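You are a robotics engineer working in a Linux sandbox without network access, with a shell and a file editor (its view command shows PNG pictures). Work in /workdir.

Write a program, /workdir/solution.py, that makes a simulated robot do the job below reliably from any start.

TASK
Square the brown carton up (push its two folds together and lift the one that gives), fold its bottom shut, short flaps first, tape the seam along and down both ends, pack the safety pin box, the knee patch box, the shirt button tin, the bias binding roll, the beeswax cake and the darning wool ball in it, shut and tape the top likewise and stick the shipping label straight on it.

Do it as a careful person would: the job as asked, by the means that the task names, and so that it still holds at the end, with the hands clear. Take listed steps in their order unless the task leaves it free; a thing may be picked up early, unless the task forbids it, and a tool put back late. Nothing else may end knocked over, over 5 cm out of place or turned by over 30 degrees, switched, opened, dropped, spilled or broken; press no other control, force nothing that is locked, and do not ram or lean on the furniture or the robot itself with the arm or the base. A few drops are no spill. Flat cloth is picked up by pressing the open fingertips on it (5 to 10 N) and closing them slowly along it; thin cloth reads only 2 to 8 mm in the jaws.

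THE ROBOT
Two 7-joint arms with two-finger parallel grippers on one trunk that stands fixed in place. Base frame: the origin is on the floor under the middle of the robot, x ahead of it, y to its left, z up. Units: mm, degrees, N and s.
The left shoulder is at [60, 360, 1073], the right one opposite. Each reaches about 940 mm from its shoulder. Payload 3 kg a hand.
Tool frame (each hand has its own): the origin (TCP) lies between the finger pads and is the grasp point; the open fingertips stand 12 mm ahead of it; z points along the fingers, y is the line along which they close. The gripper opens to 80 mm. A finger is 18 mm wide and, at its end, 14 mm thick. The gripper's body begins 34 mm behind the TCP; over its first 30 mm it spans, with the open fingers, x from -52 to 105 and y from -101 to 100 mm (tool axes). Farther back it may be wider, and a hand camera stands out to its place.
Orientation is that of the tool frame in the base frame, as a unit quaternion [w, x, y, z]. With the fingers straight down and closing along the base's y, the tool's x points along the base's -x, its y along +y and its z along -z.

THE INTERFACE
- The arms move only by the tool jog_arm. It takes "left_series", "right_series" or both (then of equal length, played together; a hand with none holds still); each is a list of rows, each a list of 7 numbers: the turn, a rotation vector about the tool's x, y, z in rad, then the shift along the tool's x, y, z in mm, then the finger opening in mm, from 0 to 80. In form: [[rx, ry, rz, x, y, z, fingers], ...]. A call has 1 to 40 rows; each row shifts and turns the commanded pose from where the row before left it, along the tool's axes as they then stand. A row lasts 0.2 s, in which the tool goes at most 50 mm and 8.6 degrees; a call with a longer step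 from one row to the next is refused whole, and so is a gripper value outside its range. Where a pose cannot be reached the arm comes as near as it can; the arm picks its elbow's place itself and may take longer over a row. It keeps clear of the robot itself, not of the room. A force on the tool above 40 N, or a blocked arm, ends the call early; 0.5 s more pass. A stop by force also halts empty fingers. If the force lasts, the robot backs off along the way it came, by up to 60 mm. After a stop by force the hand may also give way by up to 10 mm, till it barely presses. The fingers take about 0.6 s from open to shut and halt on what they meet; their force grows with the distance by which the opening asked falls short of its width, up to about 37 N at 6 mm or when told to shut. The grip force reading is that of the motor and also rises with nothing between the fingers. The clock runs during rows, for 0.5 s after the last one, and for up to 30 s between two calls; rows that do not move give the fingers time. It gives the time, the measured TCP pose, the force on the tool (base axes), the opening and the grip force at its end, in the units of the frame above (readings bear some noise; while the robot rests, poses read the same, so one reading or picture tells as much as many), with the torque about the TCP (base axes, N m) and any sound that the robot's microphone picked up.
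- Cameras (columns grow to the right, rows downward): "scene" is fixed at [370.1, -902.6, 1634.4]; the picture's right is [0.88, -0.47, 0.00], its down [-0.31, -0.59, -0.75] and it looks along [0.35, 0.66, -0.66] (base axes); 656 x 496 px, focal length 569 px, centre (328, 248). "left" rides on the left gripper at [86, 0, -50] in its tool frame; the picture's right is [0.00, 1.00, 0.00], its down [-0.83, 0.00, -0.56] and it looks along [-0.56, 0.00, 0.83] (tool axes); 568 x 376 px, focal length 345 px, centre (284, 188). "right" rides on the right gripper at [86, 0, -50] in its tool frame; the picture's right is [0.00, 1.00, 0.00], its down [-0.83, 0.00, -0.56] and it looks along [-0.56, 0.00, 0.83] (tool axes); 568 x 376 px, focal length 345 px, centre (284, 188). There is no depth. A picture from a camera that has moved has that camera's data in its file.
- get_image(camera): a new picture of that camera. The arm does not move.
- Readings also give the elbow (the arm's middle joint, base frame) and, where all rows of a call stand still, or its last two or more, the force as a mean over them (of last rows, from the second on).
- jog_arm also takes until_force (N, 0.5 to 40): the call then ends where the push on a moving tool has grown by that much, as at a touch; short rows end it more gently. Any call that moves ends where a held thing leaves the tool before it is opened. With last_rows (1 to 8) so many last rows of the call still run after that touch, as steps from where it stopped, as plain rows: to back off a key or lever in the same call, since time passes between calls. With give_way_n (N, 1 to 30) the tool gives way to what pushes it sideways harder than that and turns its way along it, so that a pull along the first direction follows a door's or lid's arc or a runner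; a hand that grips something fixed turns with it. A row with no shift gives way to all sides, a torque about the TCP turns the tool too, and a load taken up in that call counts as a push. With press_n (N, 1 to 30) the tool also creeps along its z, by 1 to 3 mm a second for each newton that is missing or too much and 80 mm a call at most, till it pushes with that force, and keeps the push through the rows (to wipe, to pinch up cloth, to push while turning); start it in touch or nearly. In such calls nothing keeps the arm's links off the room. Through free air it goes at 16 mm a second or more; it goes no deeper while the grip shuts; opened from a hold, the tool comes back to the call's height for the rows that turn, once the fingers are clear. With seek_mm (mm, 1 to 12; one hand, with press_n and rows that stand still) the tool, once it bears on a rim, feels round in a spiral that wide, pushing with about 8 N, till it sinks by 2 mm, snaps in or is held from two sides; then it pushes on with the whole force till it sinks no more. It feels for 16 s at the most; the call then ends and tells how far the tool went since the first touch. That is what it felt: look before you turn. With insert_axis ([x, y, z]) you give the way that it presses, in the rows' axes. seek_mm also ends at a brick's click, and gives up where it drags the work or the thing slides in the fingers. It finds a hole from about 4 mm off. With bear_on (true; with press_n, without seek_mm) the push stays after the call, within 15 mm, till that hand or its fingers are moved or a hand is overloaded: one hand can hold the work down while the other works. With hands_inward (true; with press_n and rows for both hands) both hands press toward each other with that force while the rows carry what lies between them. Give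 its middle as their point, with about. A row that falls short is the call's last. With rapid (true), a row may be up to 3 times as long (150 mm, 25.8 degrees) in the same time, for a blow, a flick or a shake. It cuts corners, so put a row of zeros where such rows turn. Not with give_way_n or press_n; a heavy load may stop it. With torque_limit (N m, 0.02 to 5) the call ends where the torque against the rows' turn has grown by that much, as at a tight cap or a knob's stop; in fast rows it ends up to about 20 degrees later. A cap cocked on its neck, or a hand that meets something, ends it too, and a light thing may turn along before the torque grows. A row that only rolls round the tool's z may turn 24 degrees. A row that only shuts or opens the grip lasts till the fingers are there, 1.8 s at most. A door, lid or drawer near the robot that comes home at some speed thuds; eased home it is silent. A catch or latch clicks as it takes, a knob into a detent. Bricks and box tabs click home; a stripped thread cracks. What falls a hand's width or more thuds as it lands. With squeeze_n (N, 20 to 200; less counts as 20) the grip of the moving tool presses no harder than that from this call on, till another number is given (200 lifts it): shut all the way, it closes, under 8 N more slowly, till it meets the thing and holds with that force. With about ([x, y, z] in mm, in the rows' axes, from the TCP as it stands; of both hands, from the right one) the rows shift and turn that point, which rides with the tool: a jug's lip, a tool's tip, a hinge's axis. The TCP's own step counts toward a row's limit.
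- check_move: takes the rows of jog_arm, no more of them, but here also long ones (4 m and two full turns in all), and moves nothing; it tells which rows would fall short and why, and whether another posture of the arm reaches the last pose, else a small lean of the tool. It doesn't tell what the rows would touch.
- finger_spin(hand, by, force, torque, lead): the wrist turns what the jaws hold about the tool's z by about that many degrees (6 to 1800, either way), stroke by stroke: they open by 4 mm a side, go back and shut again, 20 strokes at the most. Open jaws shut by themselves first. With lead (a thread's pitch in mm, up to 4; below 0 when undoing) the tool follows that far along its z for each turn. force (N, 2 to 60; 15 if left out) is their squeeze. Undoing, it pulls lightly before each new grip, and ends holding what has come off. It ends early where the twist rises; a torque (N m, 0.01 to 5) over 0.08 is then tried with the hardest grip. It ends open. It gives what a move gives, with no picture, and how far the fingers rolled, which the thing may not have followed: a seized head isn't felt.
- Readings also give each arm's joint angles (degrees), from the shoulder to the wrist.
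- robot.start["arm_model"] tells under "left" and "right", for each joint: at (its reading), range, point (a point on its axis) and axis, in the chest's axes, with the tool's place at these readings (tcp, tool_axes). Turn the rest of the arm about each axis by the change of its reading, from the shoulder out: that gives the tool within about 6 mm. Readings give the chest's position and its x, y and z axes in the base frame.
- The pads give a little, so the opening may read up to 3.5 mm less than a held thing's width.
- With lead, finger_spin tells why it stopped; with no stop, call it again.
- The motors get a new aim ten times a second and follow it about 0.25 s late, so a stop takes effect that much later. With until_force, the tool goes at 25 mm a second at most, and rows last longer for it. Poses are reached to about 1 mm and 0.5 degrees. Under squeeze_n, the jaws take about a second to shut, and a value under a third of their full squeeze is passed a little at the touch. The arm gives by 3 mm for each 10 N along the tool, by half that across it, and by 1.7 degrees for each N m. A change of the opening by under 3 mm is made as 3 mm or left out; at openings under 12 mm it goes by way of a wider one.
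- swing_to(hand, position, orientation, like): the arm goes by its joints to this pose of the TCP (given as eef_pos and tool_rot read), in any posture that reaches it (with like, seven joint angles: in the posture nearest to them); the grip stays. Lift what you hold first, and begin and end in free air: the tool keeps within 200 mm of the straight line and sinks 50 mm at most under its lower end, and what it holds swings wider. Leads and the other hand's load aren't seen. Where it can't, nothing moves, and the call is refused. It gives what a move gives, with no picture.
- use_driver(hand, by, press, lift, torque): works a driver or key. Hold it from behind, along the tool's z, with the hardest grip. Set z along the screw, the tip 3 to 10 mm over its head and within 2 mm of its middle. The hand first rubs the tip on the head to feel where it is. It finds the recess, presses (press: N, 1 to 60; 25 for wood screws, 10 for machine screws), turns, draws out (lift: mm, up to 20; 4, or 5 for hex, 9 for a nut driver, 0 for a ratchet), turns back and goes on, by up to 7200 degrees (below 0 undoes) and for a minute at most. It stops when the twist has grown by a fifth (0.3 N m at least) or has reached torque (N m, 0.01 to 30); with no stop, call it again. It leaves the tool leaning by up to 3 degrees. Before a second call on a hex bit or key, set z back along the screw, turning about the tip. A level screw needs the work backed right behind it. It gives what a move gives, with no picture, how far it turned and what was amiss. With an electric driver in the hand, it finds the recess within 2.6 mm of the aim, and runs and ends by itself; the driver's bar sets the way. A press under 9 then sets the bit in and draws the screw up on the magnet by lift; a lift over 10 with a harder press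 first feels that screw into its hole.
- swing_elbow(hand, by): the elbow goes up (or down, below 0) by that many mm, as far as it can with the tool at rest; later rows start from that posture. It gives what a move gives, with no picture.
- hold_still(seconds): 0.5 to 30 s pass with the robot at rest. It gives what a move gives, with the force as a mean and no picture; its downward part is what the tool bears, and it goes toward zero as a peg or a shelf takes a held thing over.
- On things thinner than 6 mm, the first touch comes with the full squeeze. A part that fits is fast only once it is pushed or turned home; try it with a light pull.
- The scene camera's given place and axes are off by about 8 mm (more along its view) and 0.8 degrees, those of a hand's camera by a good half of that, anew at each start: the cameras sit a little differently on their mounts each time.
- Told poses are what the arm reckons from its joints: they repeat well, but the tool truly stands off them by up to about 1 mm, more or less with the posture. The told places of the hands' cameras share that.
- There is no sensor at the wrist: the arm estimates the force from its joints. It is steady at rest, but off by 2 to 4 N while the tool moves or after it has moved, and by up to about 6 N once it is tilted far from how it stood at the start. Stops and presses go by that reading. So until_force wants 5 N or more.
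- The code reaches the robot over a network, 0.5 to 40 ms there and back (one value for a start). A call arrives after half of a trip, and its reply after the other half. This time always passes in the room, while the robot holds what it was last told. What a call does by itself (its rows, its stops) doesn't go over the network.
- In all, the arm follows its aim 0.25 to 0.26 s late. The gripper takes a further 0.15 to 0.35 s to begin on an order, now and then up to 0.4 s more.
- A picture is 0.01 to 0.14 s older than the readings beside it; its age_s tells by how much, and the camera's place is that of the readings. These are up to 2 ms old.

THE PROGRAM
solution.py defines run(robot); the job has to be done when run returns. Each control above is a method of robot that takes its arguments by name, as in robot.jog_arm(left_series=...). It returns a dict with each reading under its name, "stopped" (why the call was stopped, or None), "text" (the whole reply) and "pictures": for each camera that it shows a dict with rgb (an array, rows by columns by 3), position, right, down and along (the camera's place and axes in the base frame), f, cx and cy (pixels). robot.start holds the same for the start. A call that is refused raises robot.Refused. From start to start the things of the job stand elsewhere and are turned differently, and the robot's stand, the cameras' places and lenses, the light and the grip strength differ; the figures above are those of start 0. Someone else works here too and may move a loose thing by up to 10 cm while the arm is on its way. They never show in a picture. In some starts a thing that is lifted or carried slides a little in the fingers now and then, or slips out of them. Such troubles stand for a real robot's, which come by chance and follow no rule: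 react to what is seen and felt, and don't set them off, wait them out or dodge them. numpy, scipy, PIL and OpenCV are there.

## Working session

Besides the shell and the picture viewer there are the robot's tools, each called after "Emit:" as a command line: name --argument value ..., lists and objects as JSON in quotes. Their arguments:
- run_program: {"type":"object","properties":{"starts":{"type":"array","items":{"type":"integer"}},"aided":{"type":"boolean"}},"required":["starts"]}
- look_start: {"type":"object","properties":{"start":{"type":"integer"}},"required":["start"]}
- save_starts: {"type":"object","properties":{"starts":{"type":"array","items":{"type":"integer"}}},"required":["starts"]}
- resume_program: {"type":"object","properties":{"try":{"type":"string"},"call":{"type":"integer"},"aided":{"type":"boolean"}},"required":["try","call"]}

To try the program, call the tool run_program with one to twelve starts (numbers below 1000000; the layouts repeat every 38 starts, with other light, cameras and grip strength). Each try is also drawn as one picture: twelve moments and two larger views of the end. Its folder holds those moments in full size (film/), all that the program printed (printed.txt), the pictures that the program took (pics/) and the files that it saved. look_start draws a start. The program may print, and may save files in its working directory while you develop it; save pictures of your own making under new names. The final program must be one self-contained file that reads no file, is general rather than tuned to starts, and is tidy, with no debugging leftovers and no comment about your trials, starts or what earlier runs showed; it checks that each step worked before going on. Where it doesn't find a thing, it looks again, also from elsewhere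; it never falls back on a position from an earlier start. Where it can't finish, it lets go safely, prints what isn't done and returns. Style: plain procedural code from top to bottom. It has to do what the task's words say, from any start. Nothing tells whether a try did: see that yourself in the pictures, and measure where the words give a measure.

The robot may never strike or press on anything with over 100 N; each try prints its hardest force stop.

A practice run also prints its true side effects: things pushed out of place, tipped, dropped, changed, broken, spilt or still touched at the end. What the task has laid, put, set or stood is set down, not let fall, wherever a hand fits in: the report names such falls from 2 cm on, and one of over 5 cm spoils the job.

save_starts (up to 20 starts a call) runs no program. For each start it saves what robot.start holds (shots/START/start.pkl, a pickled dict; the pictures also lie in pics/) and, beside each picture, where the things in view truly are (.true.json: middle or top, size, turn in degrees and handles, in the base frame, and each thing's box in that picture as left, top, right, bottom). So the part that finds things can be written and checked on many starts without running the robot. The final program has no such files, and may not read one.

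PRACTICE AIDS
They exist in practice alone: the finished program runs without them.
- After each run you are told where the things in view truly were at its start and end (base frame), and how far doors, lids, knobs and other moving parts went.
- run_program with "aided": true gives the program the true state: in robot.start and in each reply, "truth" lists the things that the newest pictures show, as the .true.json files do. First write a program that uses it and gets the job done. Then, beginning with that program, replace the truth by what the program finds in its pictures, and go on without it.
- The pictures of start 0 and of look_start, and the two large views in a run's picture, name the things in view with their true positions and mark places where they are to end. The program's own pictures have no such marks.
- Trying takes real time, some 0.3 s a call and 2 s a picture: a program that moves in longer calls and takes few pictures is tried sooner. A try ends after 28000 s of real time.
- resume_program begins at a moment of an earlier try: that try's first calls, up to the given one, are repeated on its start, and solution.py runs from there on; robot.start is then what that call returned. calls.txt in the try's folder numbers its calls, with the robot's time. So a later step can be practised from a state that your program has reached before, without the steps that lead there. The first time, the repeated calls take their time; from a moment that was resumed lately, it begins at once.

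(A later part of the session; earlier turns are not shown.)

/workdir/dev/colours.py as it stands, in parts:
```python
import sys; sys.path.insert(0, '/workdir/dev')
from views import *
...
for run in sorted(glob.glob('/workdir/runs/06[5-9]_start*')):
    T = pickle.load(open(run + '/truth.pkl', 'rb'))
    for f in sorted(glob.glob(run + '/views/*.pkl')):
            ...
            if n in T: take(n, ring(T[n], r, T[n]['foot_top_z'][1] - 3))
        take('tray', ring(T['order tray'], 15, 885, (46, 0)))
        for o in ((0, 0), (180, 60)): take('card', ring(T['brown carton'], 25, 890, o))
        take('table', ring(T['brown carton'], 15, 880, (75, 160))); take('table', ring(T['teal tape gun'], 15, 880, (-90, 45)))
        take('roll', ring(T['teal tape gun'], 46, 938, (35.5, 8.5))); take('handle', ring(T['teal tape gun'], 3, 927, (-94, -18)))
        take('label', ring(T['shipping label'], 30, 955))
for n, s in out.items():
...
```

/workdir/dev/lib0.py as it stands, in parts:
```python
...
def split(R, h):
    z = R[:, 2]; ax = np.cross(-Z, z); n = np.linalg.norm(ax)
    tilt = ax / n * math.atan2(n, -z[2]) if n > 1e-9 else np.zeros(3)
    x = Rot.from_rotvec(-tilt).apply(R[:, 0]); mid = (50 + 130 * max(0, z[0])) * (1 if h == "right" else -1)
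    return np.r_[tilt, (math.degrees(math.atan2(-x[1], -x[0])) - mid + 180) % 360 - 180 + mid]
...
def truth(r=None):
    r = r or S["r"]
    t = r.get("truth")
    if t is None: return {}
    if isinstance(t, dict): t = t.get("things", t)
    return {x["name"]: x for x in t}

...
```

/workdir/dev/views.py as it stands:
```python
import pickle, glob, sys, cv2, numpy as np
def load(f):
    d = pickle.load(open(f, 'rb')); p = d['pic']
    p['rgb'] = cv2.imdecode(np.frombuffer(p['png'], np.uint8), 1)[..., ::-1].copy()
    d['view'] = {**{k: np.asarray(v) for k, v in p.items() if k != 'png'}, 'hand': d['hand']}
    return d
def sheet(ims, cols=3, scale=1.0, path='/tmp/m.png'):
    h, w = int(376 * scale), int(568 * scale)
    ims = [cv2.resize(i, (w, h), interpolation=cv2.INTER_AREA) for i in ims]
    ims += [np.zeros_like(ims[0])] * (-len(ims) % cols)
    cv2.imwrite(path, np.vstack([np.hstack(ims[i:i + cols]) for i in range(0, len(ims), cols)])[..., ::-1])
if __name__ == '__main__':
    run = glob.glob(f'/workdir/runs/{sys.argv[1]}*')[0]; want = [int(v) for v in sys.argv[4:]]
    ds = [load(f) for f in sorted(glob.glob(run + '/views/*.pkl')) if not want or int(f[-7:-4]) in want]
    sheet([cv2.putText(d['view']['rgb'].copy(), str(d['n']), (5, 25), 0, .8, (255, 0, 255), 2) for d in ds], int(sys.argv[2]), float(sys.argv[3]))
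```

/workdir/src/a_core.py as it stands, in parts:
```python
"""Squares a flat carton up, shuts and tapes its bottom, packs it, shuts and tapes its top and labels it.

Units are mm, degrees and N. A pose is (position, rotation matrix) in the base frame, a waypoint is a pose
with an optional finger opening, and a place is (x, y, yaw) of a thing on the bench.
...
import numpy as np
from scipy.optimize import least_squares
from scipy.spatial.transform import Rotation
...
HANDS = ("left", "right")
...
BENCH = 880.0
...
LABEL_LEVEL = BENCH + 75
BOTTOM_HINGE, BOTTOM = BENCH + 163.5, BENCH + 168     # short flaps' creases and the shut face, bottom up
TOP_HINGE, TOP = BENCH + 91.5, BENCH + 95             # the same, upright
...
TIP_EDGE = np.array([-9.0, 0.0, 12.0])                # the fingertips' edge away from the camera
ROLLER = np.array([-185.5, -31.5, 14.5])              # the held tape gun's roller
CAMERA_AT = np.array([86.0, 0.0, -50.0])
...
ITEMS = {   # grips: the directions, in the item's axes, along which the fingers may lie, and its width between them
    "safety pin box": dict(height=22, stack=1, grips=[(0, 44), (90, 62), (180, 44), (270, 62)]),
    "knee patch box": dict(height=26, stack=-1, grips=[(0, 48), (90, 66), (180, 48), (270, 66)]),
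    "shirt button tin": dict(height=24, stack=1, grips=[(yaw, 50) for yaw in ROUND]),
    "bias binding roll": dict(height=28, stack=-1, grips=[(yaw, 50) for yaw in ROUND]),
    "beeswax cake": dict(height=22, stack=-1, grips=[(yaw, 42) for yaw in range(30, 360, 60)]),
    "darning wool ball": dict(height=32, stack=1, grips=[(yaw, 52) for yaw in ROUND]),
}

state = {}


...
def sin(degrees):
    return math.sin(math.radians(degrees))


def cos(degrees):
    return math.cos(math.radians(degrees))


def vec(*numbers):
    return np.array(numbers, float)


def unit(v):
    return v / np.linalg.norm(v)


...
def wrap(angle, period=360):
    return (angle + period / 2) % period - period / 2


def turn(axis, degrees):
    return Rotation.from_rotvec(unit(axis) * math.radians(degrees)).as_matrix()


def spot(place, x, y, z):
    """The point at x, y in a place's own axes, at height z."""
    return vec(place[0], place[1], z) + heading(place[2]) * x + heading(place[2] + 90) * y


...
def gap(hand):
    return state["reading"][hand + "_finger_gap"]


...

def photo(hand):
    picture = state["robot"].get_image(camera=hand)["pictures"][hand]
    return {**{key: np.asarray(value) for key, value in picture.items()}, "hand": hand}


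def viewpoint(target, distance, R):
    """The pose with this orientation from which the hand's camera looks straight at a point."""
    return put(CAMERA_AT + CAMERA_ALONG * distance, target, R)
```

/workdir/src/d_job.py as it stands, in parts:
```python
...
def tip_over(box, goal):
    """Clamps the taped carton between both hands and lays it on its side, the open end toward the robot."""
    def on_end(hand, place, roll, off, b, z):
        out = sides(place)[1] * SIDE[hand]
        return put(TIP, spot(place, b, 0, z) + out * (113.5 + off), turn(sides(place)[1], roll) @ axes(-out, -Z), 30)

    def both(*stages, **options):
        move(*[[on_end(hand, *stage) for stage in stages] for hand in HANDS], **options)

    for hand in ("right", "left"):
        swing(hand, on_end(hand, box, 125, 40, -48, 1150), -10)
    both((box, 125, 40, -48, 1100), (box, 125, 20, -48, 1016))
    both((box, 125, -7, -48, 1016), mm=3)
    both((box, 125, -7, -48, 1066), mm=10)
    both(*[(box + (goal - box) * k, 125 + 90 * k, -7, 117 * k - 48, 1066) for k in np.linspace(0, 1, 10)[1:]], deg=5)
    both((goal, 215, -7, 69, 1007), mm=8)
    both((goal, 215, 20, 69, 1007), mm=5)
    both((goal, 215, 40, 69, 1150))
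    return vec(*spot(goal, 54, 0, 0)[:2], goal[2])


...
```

View /tmp/m.png

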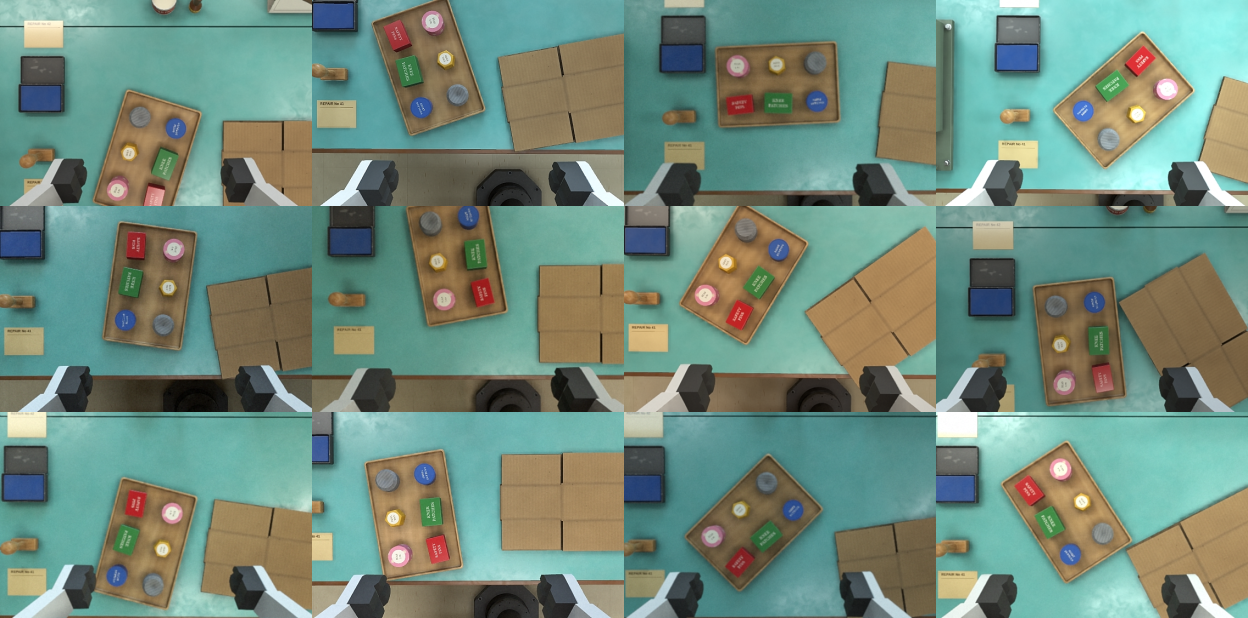

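```bash
cd /workdir; cat > src/b_vision.py <<'EOF'


# ---------------------------------------------------------------- shapes, as lists of convex parts

def block(xs, ys, zs):
    return np.array([(x, y, z) for x in xs for y in ys for z in zs], float)


def prism(x, y, radii, zs, corners=24):
    return np.array([(x + r * sin(a), y + r * cos(a), z) for r, z in zip(radii, zs) for a in np.arange(corners) * 360 / corners])


def placed(parts, place):
    """Takes parts from a thing's own axes, with heights over the bench, into the room."""
    return [part @ turn(Z, place[2]).T + vec(place[0], place[1], BENCH) for part in parts]


def carton_parts(form, shear, flaps):
    """The carton's twelve panels. The flaps at the end that is worked on lean in by their angles: near, right, far, left."""
    side = vec(sin(shear), -cos(shear), 0) * 150.5
    corners = [vec(-75.25, 110, 0), vec(-75.25, -110, 0)]
    corners += [corner + side for corner in corners[::-1]]
    other_end = 0 if form in ("flat", "lying", "sleeve", "bottom up") else 90
    parts = []
    for i, angle in enumerate(flaps):
        a, b = corners[i], corners[(i + 1) % 4]
        run, half = unit(b - a), (46, 42)[i % 2]
        outside = np.cross(run, Z)
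        parts.append([end + Z * z + outside * t for end in (a, b) for z in (-half, half) for t in (0, 3.5)])
        for up, bend in ((Z, angle), (-Z, other_end)):
            length, face = up * cos(bend) - outside * sin(bend), outside * cos(bend) + up * sin(bend)
            parts.append([end + up * half + length * r + face * t for end in (a + run * 2.5, b - run * 2.5)
                          for r in (0, 75) for t in (0, 3.5)])
    parts = np.array(parts)
    if form in ("flat", "lying"):
        return parts[..., ::-1] * (-1, 1, 1) + (0, 75, 78.75)
    if form == "on its side":
        return parts[..., ::-1] * (-1, 1, 1) + (0, 0, 78.75)
    return parts + Z * (121 if other_end == 0 else 49.5)


GUN_HANDLE = block((-154, -34), (-29, -7), (11, 47))
THINGS = {   # colour, parts, and the angle after which the thing looks the same again
    "safety pin box": ("red", [block((-31, 31), (-22, 22), (5, 27))], 180),
    "knee patch box": ("green", [block((-33, 33), (-24, 24), (5, 31))], 180),
    "shirt button tin": ("blue", [prism(0, 0, (25, 25), (5, 29))], 1),
    "bias binding roll": ("pink", [prism(0, 0, (25, 25), (5, 33))], 1),
    "beeswax cake": ("yellow", [prism(0, 0, (24, 22), (5, 27), 6)], 60),
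    "darning wool ball": ("grey", [prism(0, 0, (26, 26), (5, 37))], 1),
    "tray": ("brown", [block((-150, 150), (-100, 100), (0, 14))], 180),
    "tape gun": ("brown or black", [prism(35.5, 8.5, (54, 54), (5, 53)), prism(140.5, -49.5, (13, 13), (5, 55))], 360),
    "label": ("white", [block((-57, 57), (-38, 38), (75, 75.2))], 180),
    "flat carton": ("brown", [block((-121, 121), (-185, 185), (0, 10))], 180),
}


# ---------------------------------------------------------------- seeing

def photo(hand):
    """A picture from a hand's camera, with a mask for each colour that matters."""
    view = {key: np.asarray(value) for key, value in state["robot"].get_image(camera=hand)["pictures"][hand].items()}
    return coloured({**view, "hand": hand}, gap(hand))


def coloured(view, opening):
    smooth = cv2.GaussianBlur(view["rgb"].astype(np.float32) / 255, (0, 0), 0.7)
    hue, strength, light = cv2.split(cv2.cvtColor(smooth, cv2.COLOR_RGB2HSV))
    hue = (hue + 60) % 360 - 60
    rows, columns = np.indices(hue.shape)
    clear = (rows < 268) | (np.abs(columns - view["cx"]) < opening * 1.7 - 40)

    def tint(low, high, least):
        return (hue > low) & (hue < high) & (strength > least)

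    bench = tint(135, 205, 0.09) & clear
    light /= np.median(light[bench]) if bench.sum() > 2000 else 0.6
    masks = {"bench": bench, "brown": tint(0, 75, 0.12), "red": tint(-10, 14, 0.3), "green": tint(75, 146, 0.13),
             "blue": tint(205, 250, 0.3), "pink": tint(-55, 12, 0.13) & (strength < 0.55), "yellow": tint(36, 62, 0.57),
             "grey": (strength < 0.22) & (light < 1.05), "white": (strength < 0.15) & (light > 0.95), "dark": light < 0.45}
    masks["brown or black"] = masks["brown"] | masks["dark"]
    return {**view, "clear": clear, "masks": {name: mask & clear for name, mask in masks.items()}}


def project(view, points, mount=None):
    """Pixels of points in the room. mount is how far the camera is shifted (mm) and turned (degrees) on its hand."""
    mount = state["mount"][view["hand"]] if mount is None else mount
    seen = (points - view["position"]) @ np.column_stack([view["right"], view["down"], view["along"]]) - mount[:3]
    seen = seen - np.cross(np.radians(mount[3:]), seen)
    return seen[..., :2] / np.maximum(seen[..., 2:], 20) * view["f"] + (view["cx"] - 0.5, view["cy"] - 0.5)


def read(mask, pixels):
    return map_coordinates(mask.astype(np.float32), [pixels[..., 1], pixels[..., 0]], order=1)


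def top_view(views, colour, height):
    """A map of the bench at a height: 1 where the pictures show the colour, -1 where they show another, else 0."""
    cells = np.dstack([*np.meshgrid(MAP_X, MAP_Y, indexing="ij"), np.full((len(MAP_X), len(MAP_Y)), BENCH + height)])
    pixels = [project(view, cells) for view in views]
    seen = sum(read(view["clear"], at) for view, at in zip(views, pixels))
    shown = sum(read(view["masks"][colour], at) for view, at in zip(views, pixels))
    return ((2 * shown - seen) / np.maximum(seen, 1)).astype(np.float32)


def best_match(name, views):
    """The place at which a thing's footprint best fits its colour, with none of that colour round it."""
    colour, parts, period = THINGS[name]
    chart = top_view(views, colour, parts[0][:, 2].max() - 4)
    half = int(np.linalg.norm(np.vstack(parts)[:, :2], axis=1).max() / CELL) + 6
    matches = []
    for yaw in np.arange(0, period, 6):
        inside = np.zeros((2 * half + 1,) * 2, np.uint8)
        for part in placed(parts, (0, 0, yaw)):
            cv2.fillConvexPoly(inside, cv2.convexHull(np.round(part[:, 1::-1] / CELL + half).astype(np.int32)), 1)
        rim = inside - cv2.erode(inside, np.ones((7, 7)))
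        around = cv2.dilate(inside, np.ones((7, 7))) - inside
        fit = cv2.filter2D(chart, -1, (rim / rim.sum() - around / around.sum()).astype(np.float32), borderType=cv2.BORDER_CONSTANT)
        i, j = np.unravel_index(fit.argmax(), fit.shape)
        matches.append((fit[i, j], MAP_X[i], MAP_Y[j], yaw))
    return vec(*max(matches)[1:])


def silhouette(view, parts):
    """Points on the outline that the parts make in a picture, as weights of their corners, and the outward normals."""
    pixels = [project(view, part) for part in parts]
    cover = np.zeros(view["clear"].shape, np.uint8)
    first, edges = 0, []
    for corners in pixels:
        hull = cv2.convexHull(corners.astype(np.float32), returnPoints=False).ravel()
        cv2.fillConvexPoly(cover, np.round(corners[hull] * 16).astype(np.int32), 1, shift=4)
        for a, b in zip(hull, np.roll(hull, -1)):
            step = corners[b] - corners[a]
            count = min(100, round(np.linalg.norm(step) / 5))
            edges += [(first + a, first + b, (k + 0.5) / count, *unit(vec(step[1], -step[0]))) for k in range(count)]
        first += len(corners)
    edges = np.array(edges).reshape(-1, 5)
    weights = np.zeros((len(edges), first))
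    for end, share in ((0, 1 - edges[:, 2]), (1, edges[:, 2])):
        weights[np.arange(len(edges)), edges[:, end].astype(int)] = share
    points, normals = project(view, weights @ np.vstack(parts)), edges[:, 3:]
    keep = (read(cover, points + 2.5 * normals) < 0.1) & (read(view["clear"], points) > 0.9)
    return weights[keep], normals[keep], points[keep]


def edge_offsets(view, colour, points, normals, reach):
    """How far along each normal the picture passes from the colour to its background; NaN where it does not."""
    steps = np.arange(-reach - 2, reach + 2.1, 0.5)
    pixels = points[:, None] + normals[:, None] * steps[:, None]
    inside = read(view["masks"][colour], pixels)
    outside = read(view["masks"]["bench"] if "brown" in colour else view["clear"] & ~view["masks"][colour], pixels)
    border = (outside[:, 4:-5] < 0.5) & (outside[:, 5:-4] >= 0.5) & (inside[:, :-9] > 0.5) & (outside[:, 9:] > 0.5)
    offsets = np.where(border, steps[4:-5] + 0.25, 1e3)
    nearest = offsets[np.arange(len(points)), np.abs(offsets).argmin(axis=1)]
    return np.where(nearest < 1e3, nearest, np.nan)


def fit_shape(shape, colour, guess, spread, views, calibrate=False):
    """Adjusts a shape's numbers till its outline lies on the pictures' edges. Returns them and the share that then does.

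    With calibrate, the cameras' mounts are adjusted along with them."""
    count = len(guess)
    start = np.r_[guess, 0, np.zeros(12 * calibrate)]
    spread = np.r_[spread, 0.5, np.tile([3, 3, 3, 0.35, 0.35, 0.35], 2 * calibrate)]
    x = start
    for reach in (30, 20, 12, 6, 3, 3):
        parts, targets, total, close = shape(x[:count]), [], 0, 0
        for view in views:
            weights, normals, points = silhouette(view, parts)
            offsets = edge_offsets(view, colour, points, normals, reach)
            found = np.isfinite(offsets)
            targets.append((view, weights[found], normals[found], points[found] + normals[found] * offsets[found, None]))
            total, close = total + len(points), close + np.sum(np.abs(offsets[found] - x[count]) < 2)

        def misses(numbers):
            corners = np.vstack(shape(numbers[:count]))
            mounts = dict(zip(HANDS, numbers[count + 1:].reshape(-1, 6)))
            return np.concatenate([np.sum((project(view, weights @ corners, mounts.get(view["hand"])) - target) * normals, axis=1)
                                   + numbers[count] for view, weights, normals, target in targets])

        for _ in range(3):
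            miss = misses(x)
            slope = np.column_stack([(misses(x + step) - miss) * 100 for step in np.diag(spread) / 100])
            trust = 0.25 / (1 + (miss / (reach / 3)) ** 2)
            x = x - spread * np.linalg.solve(slope.T * trust @ slope + np.eye(len(x)), slope.T @ (trust * miss) + (x - start) / spread)
        if calibrate:
            state["mount"] = dict(zip(HANDS, x[count + 1:].reshape(2, 6)))
    return x[:count], close / max(total, 20)


def find_in(name, views):
    """A thing's place as these pictures show it, or None."""
    colour, parts, period = THINGS[name]
    spread = (10, 10, 8 if period > 1 else 0.01)
    place, share = fit_shape(lambda x: placed(parts, x), colour, best_match(name, views), spread, views)
    return vec(*place[:2], wrap(place[2], period)) if share > 0.45 else None
EOF
python3 - <<'EOF'
s=open('/workdir/src/a_core.py').read()
a=s.index('def photo(hand):'); b=s.index('def viewpoint')
s=s[:a]+s[b:]
s=s.replace("from scipy.optimize import least_squares","from scipy.ndimage import map_coordinates\nfrom scipy.optimize import least_squares")
s=s.replace("state = {}\n","CELL = 4                                              # the map of the bench that pictures are laid on\nMAP_X, MAP_Y = np.arange(300, 1040, CELL), np.arange(-800, 720, CELL)\n\nstate = {}\n",1)
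open('/workdir/src/a_core.py','w').write(s)
EOF
cat > dev/tv.py <<'EOF'
import sys, time; sys.path.insert(0, '/workdir/dev')
from views import *
exec(open('/workdir/src/a_core.py').read() + open('/workdir/src/b_vision.py').read())
np.set_printoptions(precision=1, suppress=True, linewidth=200)
def getviews(run):
    ds = [load(f) for f in sorted(glob.glob(run + '/views/*.pkl'))]; ds = [d for d in ds if d['hand'] != 'scene']
    for d in ds: d['view'] = coloured(d['view'], d['reading'].get(d['hand'] + '_finger_gap', 80))
    return ds
def true_place(T, name):
    t = T[{'tray': 'order tray', 'tape gun': 'teal tape gun', 'label': 'shipping label', 'flat carton': 'brown carton'}.get(name, name)]
    p = vec(*t['centre'][:2], t['yaw'])
    if name == 'flat carton': p = vec(*spot(p, 75, 0, 0)[:2], p[2] + 90)
    if name == 'label': p[2] += 90
    return p
def err(p, T, name):
    if p is None: return None
    d = p[:3] - true_place(T, name); d[2] = wrap(d[2], THINGS[name][2]) if THINGS[name][2] > 1 else 0; return d
def draw(view, parts, colour):
    im = view['rgb'].copy(); w, n, pts = silhouette(view, parts); off = edge_offsets(view, colour, pts, n, 3)
    for p, o in zip(pts, off): cv2.circle(im, (int(p[0] + .5), int(p[1] + .5)), 1, (0, 0, 255) if abs(o) < 2 else (255, 0, 0), -1)
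    return im
if __name__ == '__main__':
    E = {}
    for run in sorted(glob.glob('/workdir/runs/' + sys.argv[1])):
        T = pickle.load(open(run + '/truth.pkl', 'rb')); V = [d['view'] for d in getviews(run)]
        state['mount'] = {h: np.zeros(6) for h in HANDS}; t0 = time.time()
        g = best_match('flat carton', V[:2]); g[2] = true_place(T, 'flat carton')[2] + err(g, T, 'flat carton')[2]
        x, share = fit_shape(lambda x: placed(carton_parts('flat', x[3], [0] * 4), x), 'brown', np.r_[g, 2], (10, 10, 5, .5), V[2:8], True)
        s = f"{run[-7:]} flat {err(x, T, 'flat carton')} {x[3]:.1f} {share:.2f} {time.time() - t0:.1f}s"; E.setdefault('flat', []).append(err(x, T, 'flat carton'))
        for name in list(THINGS)[:-1]:
            for tag, views in (('far', V[:2]), ('near', {'tape gun': V[8:9], 'label': V[9:10], 'knee patch box': V[10:11]}.get(name, V[10:12]))):
                if not views or name == 'tray' and tag == 'near': continue
                e = err(find_in(name, views), T, name)
                if e is None or np.abs(e).max() > 5: s += f" | {name} {tag} {e}"
                else: E.setdefault(name + ' ' + tag, []).append(e)
        print(s)
    for k, v in E.items(): print(f"{k:24s}", len(v), np.mean(v, 0), np.std(v, 0), np.abs(v).max(0))
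EOF
python3 dev/tv.py '066_*'
```

```text
start10 flat [-1.4 -0.6 -0.3] 2.3 0.96 0.7s | beeswax cake far None | darning wool ball near None
start11 flat [-0.7 -0.4  0.4] 2.1 0.96 0.7s | beeswax cake far None
start12 flat [ 0.3 -0.3  0.5] 2.0 0.79 0.7s | beeswax cake far None | tape gun far None
start13 flat [ 0.6 -0.3  0.1] 1.8 0.87 0.6s | beeswax cake far None | darning wool ball near None
_start2 flat [ 0.3  0.4 -0.1] 2.1 0.96 0.6s | bias binding roll far [-28.9 -91.4   0. ] | beeswax cake far [ 0.9 -0.7  7.4]
_start3 flat [-0.1  0.8  0.2] 2.1 0.92 0.6s | beeswax cake far None | darning wool ball near [256.1 279.6   0. ] | tape gun far [ 46.4 -27.5  95.7]
_start4 flat [-0.4  0.4 -0.5] 2.1 0.93 0.7s | darning wool ball near None | tape gun far [ 25.6  42.6 -80.5]
_start5 flat [-0.2 -0.7 -0.2] 1.8 0.81 0.6s | beeswax cake far [  0.1   0.8 -11. ] | darning wool ball near None
_start6 flat [-0.8 -0.5  0.1] 2.0 0.89 0.7s | beeswax cake far None | darning wool ball near None | tape gun near None
_start7 flat [0.1 0.5 0.1] 2.5 0.94 0.7s | shirt button tin far [5.7 0.8 0. ]
_start8 flat [ 0.6  0.4 -0.3] 2.0 0.87 0.7s | beeswax cake far [  -94.  -1170.8    27.4] | darning wool ball near None | tape gun far [ 23.1  48.6 -89.4]
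_start9 flat [-1.6 -0.1 -0.2] 1.8 0.98 0.7s | bias binding roll far None | label far None
flat                     12 [-0.3 -0.  -0. ] [0.7 0.5 0.3] [1.6 0.8 0.5]
safety pin box far       12 [-0.2 -0.1  0.2] [0.7 0.8 0.7] [1.4 1.3 1.6]
safety pin box near      12 [ 0.4 -0.2  0.1] [0.3 1.  0.5] [1.2 2.4 1. ]
knee patch box far       12 [ 0.  -0.1  0. ] [0.7 0.9 0.4] [1.3 1.6 0.9]
knee patch box near      12 [ 0.6 -0.2  0.1] [0.5 1.1 0.4] [1.5 2.6 0.7]
shirt button tin far     11 [-0.3  0.2  0. ] [0.8 1.  0. ] [1.7 2.  0. ]
shirt button tin near    12 [ 0.4 -0.   0. ] [0.7 0.9 0. ] [1.6 1.7 0. ]
bias binding roll far    10 [0.3 0.2 0. ] [0.8 0.7 0. ] [1.6 1.5 0. ]
bias binding roll near   12 [0.4 0.1 0. ] [0.6 0.9 0. ] [1.1 2.2 0. ]
beeswax cake near        12 [ 0.8 -0.  -0.4] [0.5 1.2 1.1] [1.3 3.1 2.5]
darning wool ball far    12 [-0.3 -0.7  0. ] [2.  1.2 0. ] [3.9 3.2 0. ]
tray far                 12 [-0.5 -0.3  0.1] [0.9 0.7 0.3] [2.2 1.5 0.7]
tape gun far             8 [-0.2  2.8 -1.2] [0.9 2.  2.1] [1.6 4.6 4.2]
tape gun near            11 [ 1.4  1.7 -0.6] [0.7 0.7 0.3] [2.7 3.7 0.9]
label far                11 [ 0.2 -0.1  0. ] [0.6 0.6 0.4] [1.5 1.6 0.8]
label near               12 [ 0.1 -0.3  0.2] [0.6 0.5 0.3] [1.3 1.  0.8]
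darning wool ball near   5 [-0. -3.  0.] [1.  1.7 0. ] [1.5 4.7 0. ]
beeswax cake far         3 [ 0.1  0.1 -2.4] [0.4 0.3 0.8] [0.5 0.5 3.5]
```

```bash
cd /workdir; cat > /tmp/t.py <<'EOF'
import sys; sys.argv=['x']; exec(open('/workdir/dev/tv.py').read().split("if __name__")[0])
ims=[]
for s,cases in ((8,[('tape gun',0),('tape gun',8),('beeswax cake',1),('darning wool ball',10),('beeswax cake',10)]),(6,[('tape gun',8),('beeswax cake',1),('darning wool ball',10)]),(3,[('tape gun',0),('darning wool ball',10)]),(9,[('bias binding roll',1),('label',0)])):
    run=f'/workdir/runs/066_start{s}'; T=pickle.load(open(run+'/truth.pkl','rb')); V=[d['view'] for d in getviews(run)]
    state['mount']={h:np.zeros(6) for h in HANDS}
    fit_shape(lambda x: placed(carton_parts('flat', x[3], [0] * 4), x), 'brown', np.r_[true_place(T,'flat carton'), 2], (10, 10, 5, .5), V[2:8], True)
    for name,i in cases:
        p=true_place(T,name); col=THINGS[name][0]; parts=placed(THINGS[name][1],p); v=V[i]
        c=project(v,np.vstack(parts)).mean(0); r=int(np.abs(project(v,np.vstack(parts))-c).max()+14)
        im=draw(v,parts,col); m=np.dstack([v['masks'][col]*255, v['masks']['bench']*120, v['masks']['bench']*0]).astype(np.uint8)
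        ims.append(np.hstack([cv2.resize(cv2.getRectSubPix(a,(2*r,2*r),tuple(map(float,c))),(200,200),interpolation=cv2.INTER_CUBIC) for a in (im,m)]))
cv2.imwrite('/tmp/m.png',np.vstack([np.hstack(ims[i:i+3]) for i in range(0,12,3)])[...,::-1])
EOF
python3 /tmp/t.py
```

```text
(no output)
```

View /tmp/m.png

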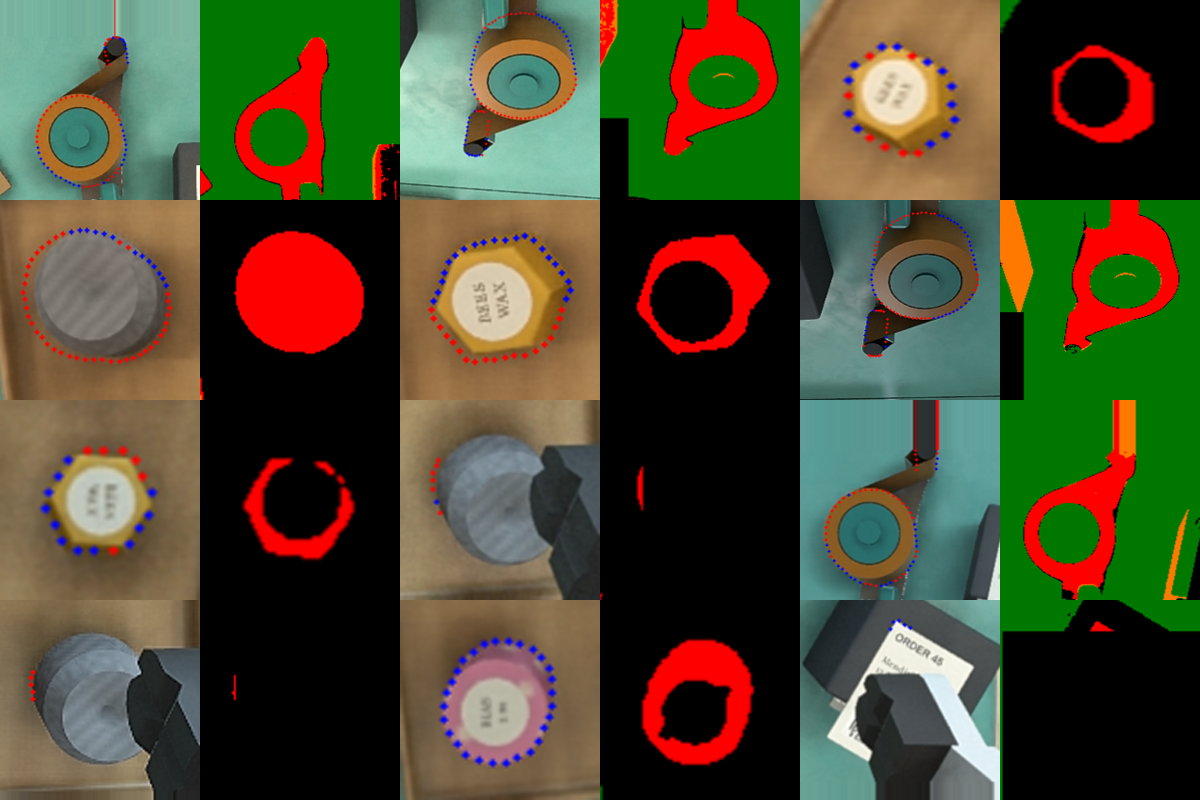

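```bash
cd /workdir; python3 - <<'EOF'
s=open('/workdir/src/b_vision.py').read()
a=s.index('    masks = {"bench"'); b=s.index('def project')
s=s[:a]+'''    def solid(mask):
        return binary_fill_holes(cv2.morphologyEx(mask.astype(np.uint8), cv2.MORPH_CLOSE, np.ones((5, 5))))

    masks = {"bench": bench, "brown": tint(0, 75, 0.12), "dark": light < 0.45, "grey": (strength < 0.22) & (light < 1.1),
             "red": solid(tint(-8, 14, 0.28)), "green": solid(tint(75, 146, 0.13)), "blue": solid(tint(205, 250, 0.3)),
             "pink": solid(tint(-55, -8, 0.13)), "yellow": solid(tint(33, 62, 0.64 - (hue - 35) / 60)),
             "white": solid((strength < 0.15) & (light > 0.95))}
    masks["brown or black"] = masks["brown"] | masks["dark"]
    return {**view, "clear": clear, "masks": {name: mask & clear for name, mask in masks.items()}}


'''+s[b:]
open('/workdir/src/b_vision.py','w').write(s)
s=open('/workdir/src/a_core.py').read().replace("import map_coordinates","import binary_fill_holes, map_coordinates"); open('/workdir/src/a_core.py','w').write(s)
EOF
cat > /tmp/t.py <<'EOF'
import sys; sys.argv=['x']; exec(open('/workdir/dev/tv.py').read().split("if __name__")[0])
def gun(x): return [prism(x[0], x[1], (x[2], x[2]), (x[3], x[4])), prism(x[5], x[6], (x[7], x[7]), (x[3], x[8]), 12), np.array([(x[9],x[10],x[3]),(x[9],x[10],x[4]),(70,x[11],x[3]),(70,x[11],x[4]),(0,x[12],0),(0,x[12],5),(135,x[13],0),(135,x[13],5)])]
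shapes={'tape gun':(gun,[35.5,8.5,54,5,53,140.5,-49.5,13,55,130,-42,50,-45,-50]),
 'beeswax cake':(lambda x:[prism(0,0,x,(5,27),6)],[24,20]), 'darning wool ball':(lambda x:[prism(0,0,(x[0],x[1],x[1],x[0]),(5,15,27,37))],[20,26]),
 'bias binding roll':(lambda x:[prism(0,0,x,(5,33))],[25,25]),'shirt button tin':(lambda x:[prism(0,0,x,(5,29))],[25,25])}
R={}
for s in range(2,14):
    run=f'/workdir/runs/066_start{s}'; T=pickle.load(open(run+'/truth.pkl','rb')); V=[d['view'] for d in getviews(run)]
    state['mount']={h:np.zeros(6) for h in HANDS}
    fit_shape(lambda x: placed(carton_parts('flat', x[3], [0] * 4), x), 'brown', np.r_[true_place(T,'flat carton'), 2], (10, 10, 5, .5), V[2:8], True)
    for n,(f,g) in shapes.items():
        p=true_place(T,n); x,sh=fit_shape(lambda x: placed(f(x[2:]),p+(x[0],x[1],0)),THINGS[n][0],np.r_[0,0,g],np.r_[.3,.3,np.full(len(g),3.)],V)
        R.setdefault(n,[]).append(np.r_[x[2:],sh*100])
for n,r in R.items(): print(n,np.median(r,0),np.std(r,0))
EOF
python3 /tmp/t.py
```

```text
tape gun [ 36.6   9.1  54.8   4.9  54.2 140.2 -50.1  13.   52.6 126.7 -43.8  52.3 -39.3 -49.1  71.3] [0.7 0.5 0.2 0.7 0.4 0.9 1.  0.9 0.9 0.7 0.4 1.  1.6 1.5 5. ]
beeswax cake [24.5 20.7 90.8] [0.3 0.5 4.2]
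darning wool ball [19.7 26.8 90.5] [ 1.4  0.4 10.6]
bias binding roll [23.4 24.4 75.3] [ 1.1  0.9 17.9]
shirt button tin [22.4 24.8 94.2] [0.8 0.4 5.5]
```

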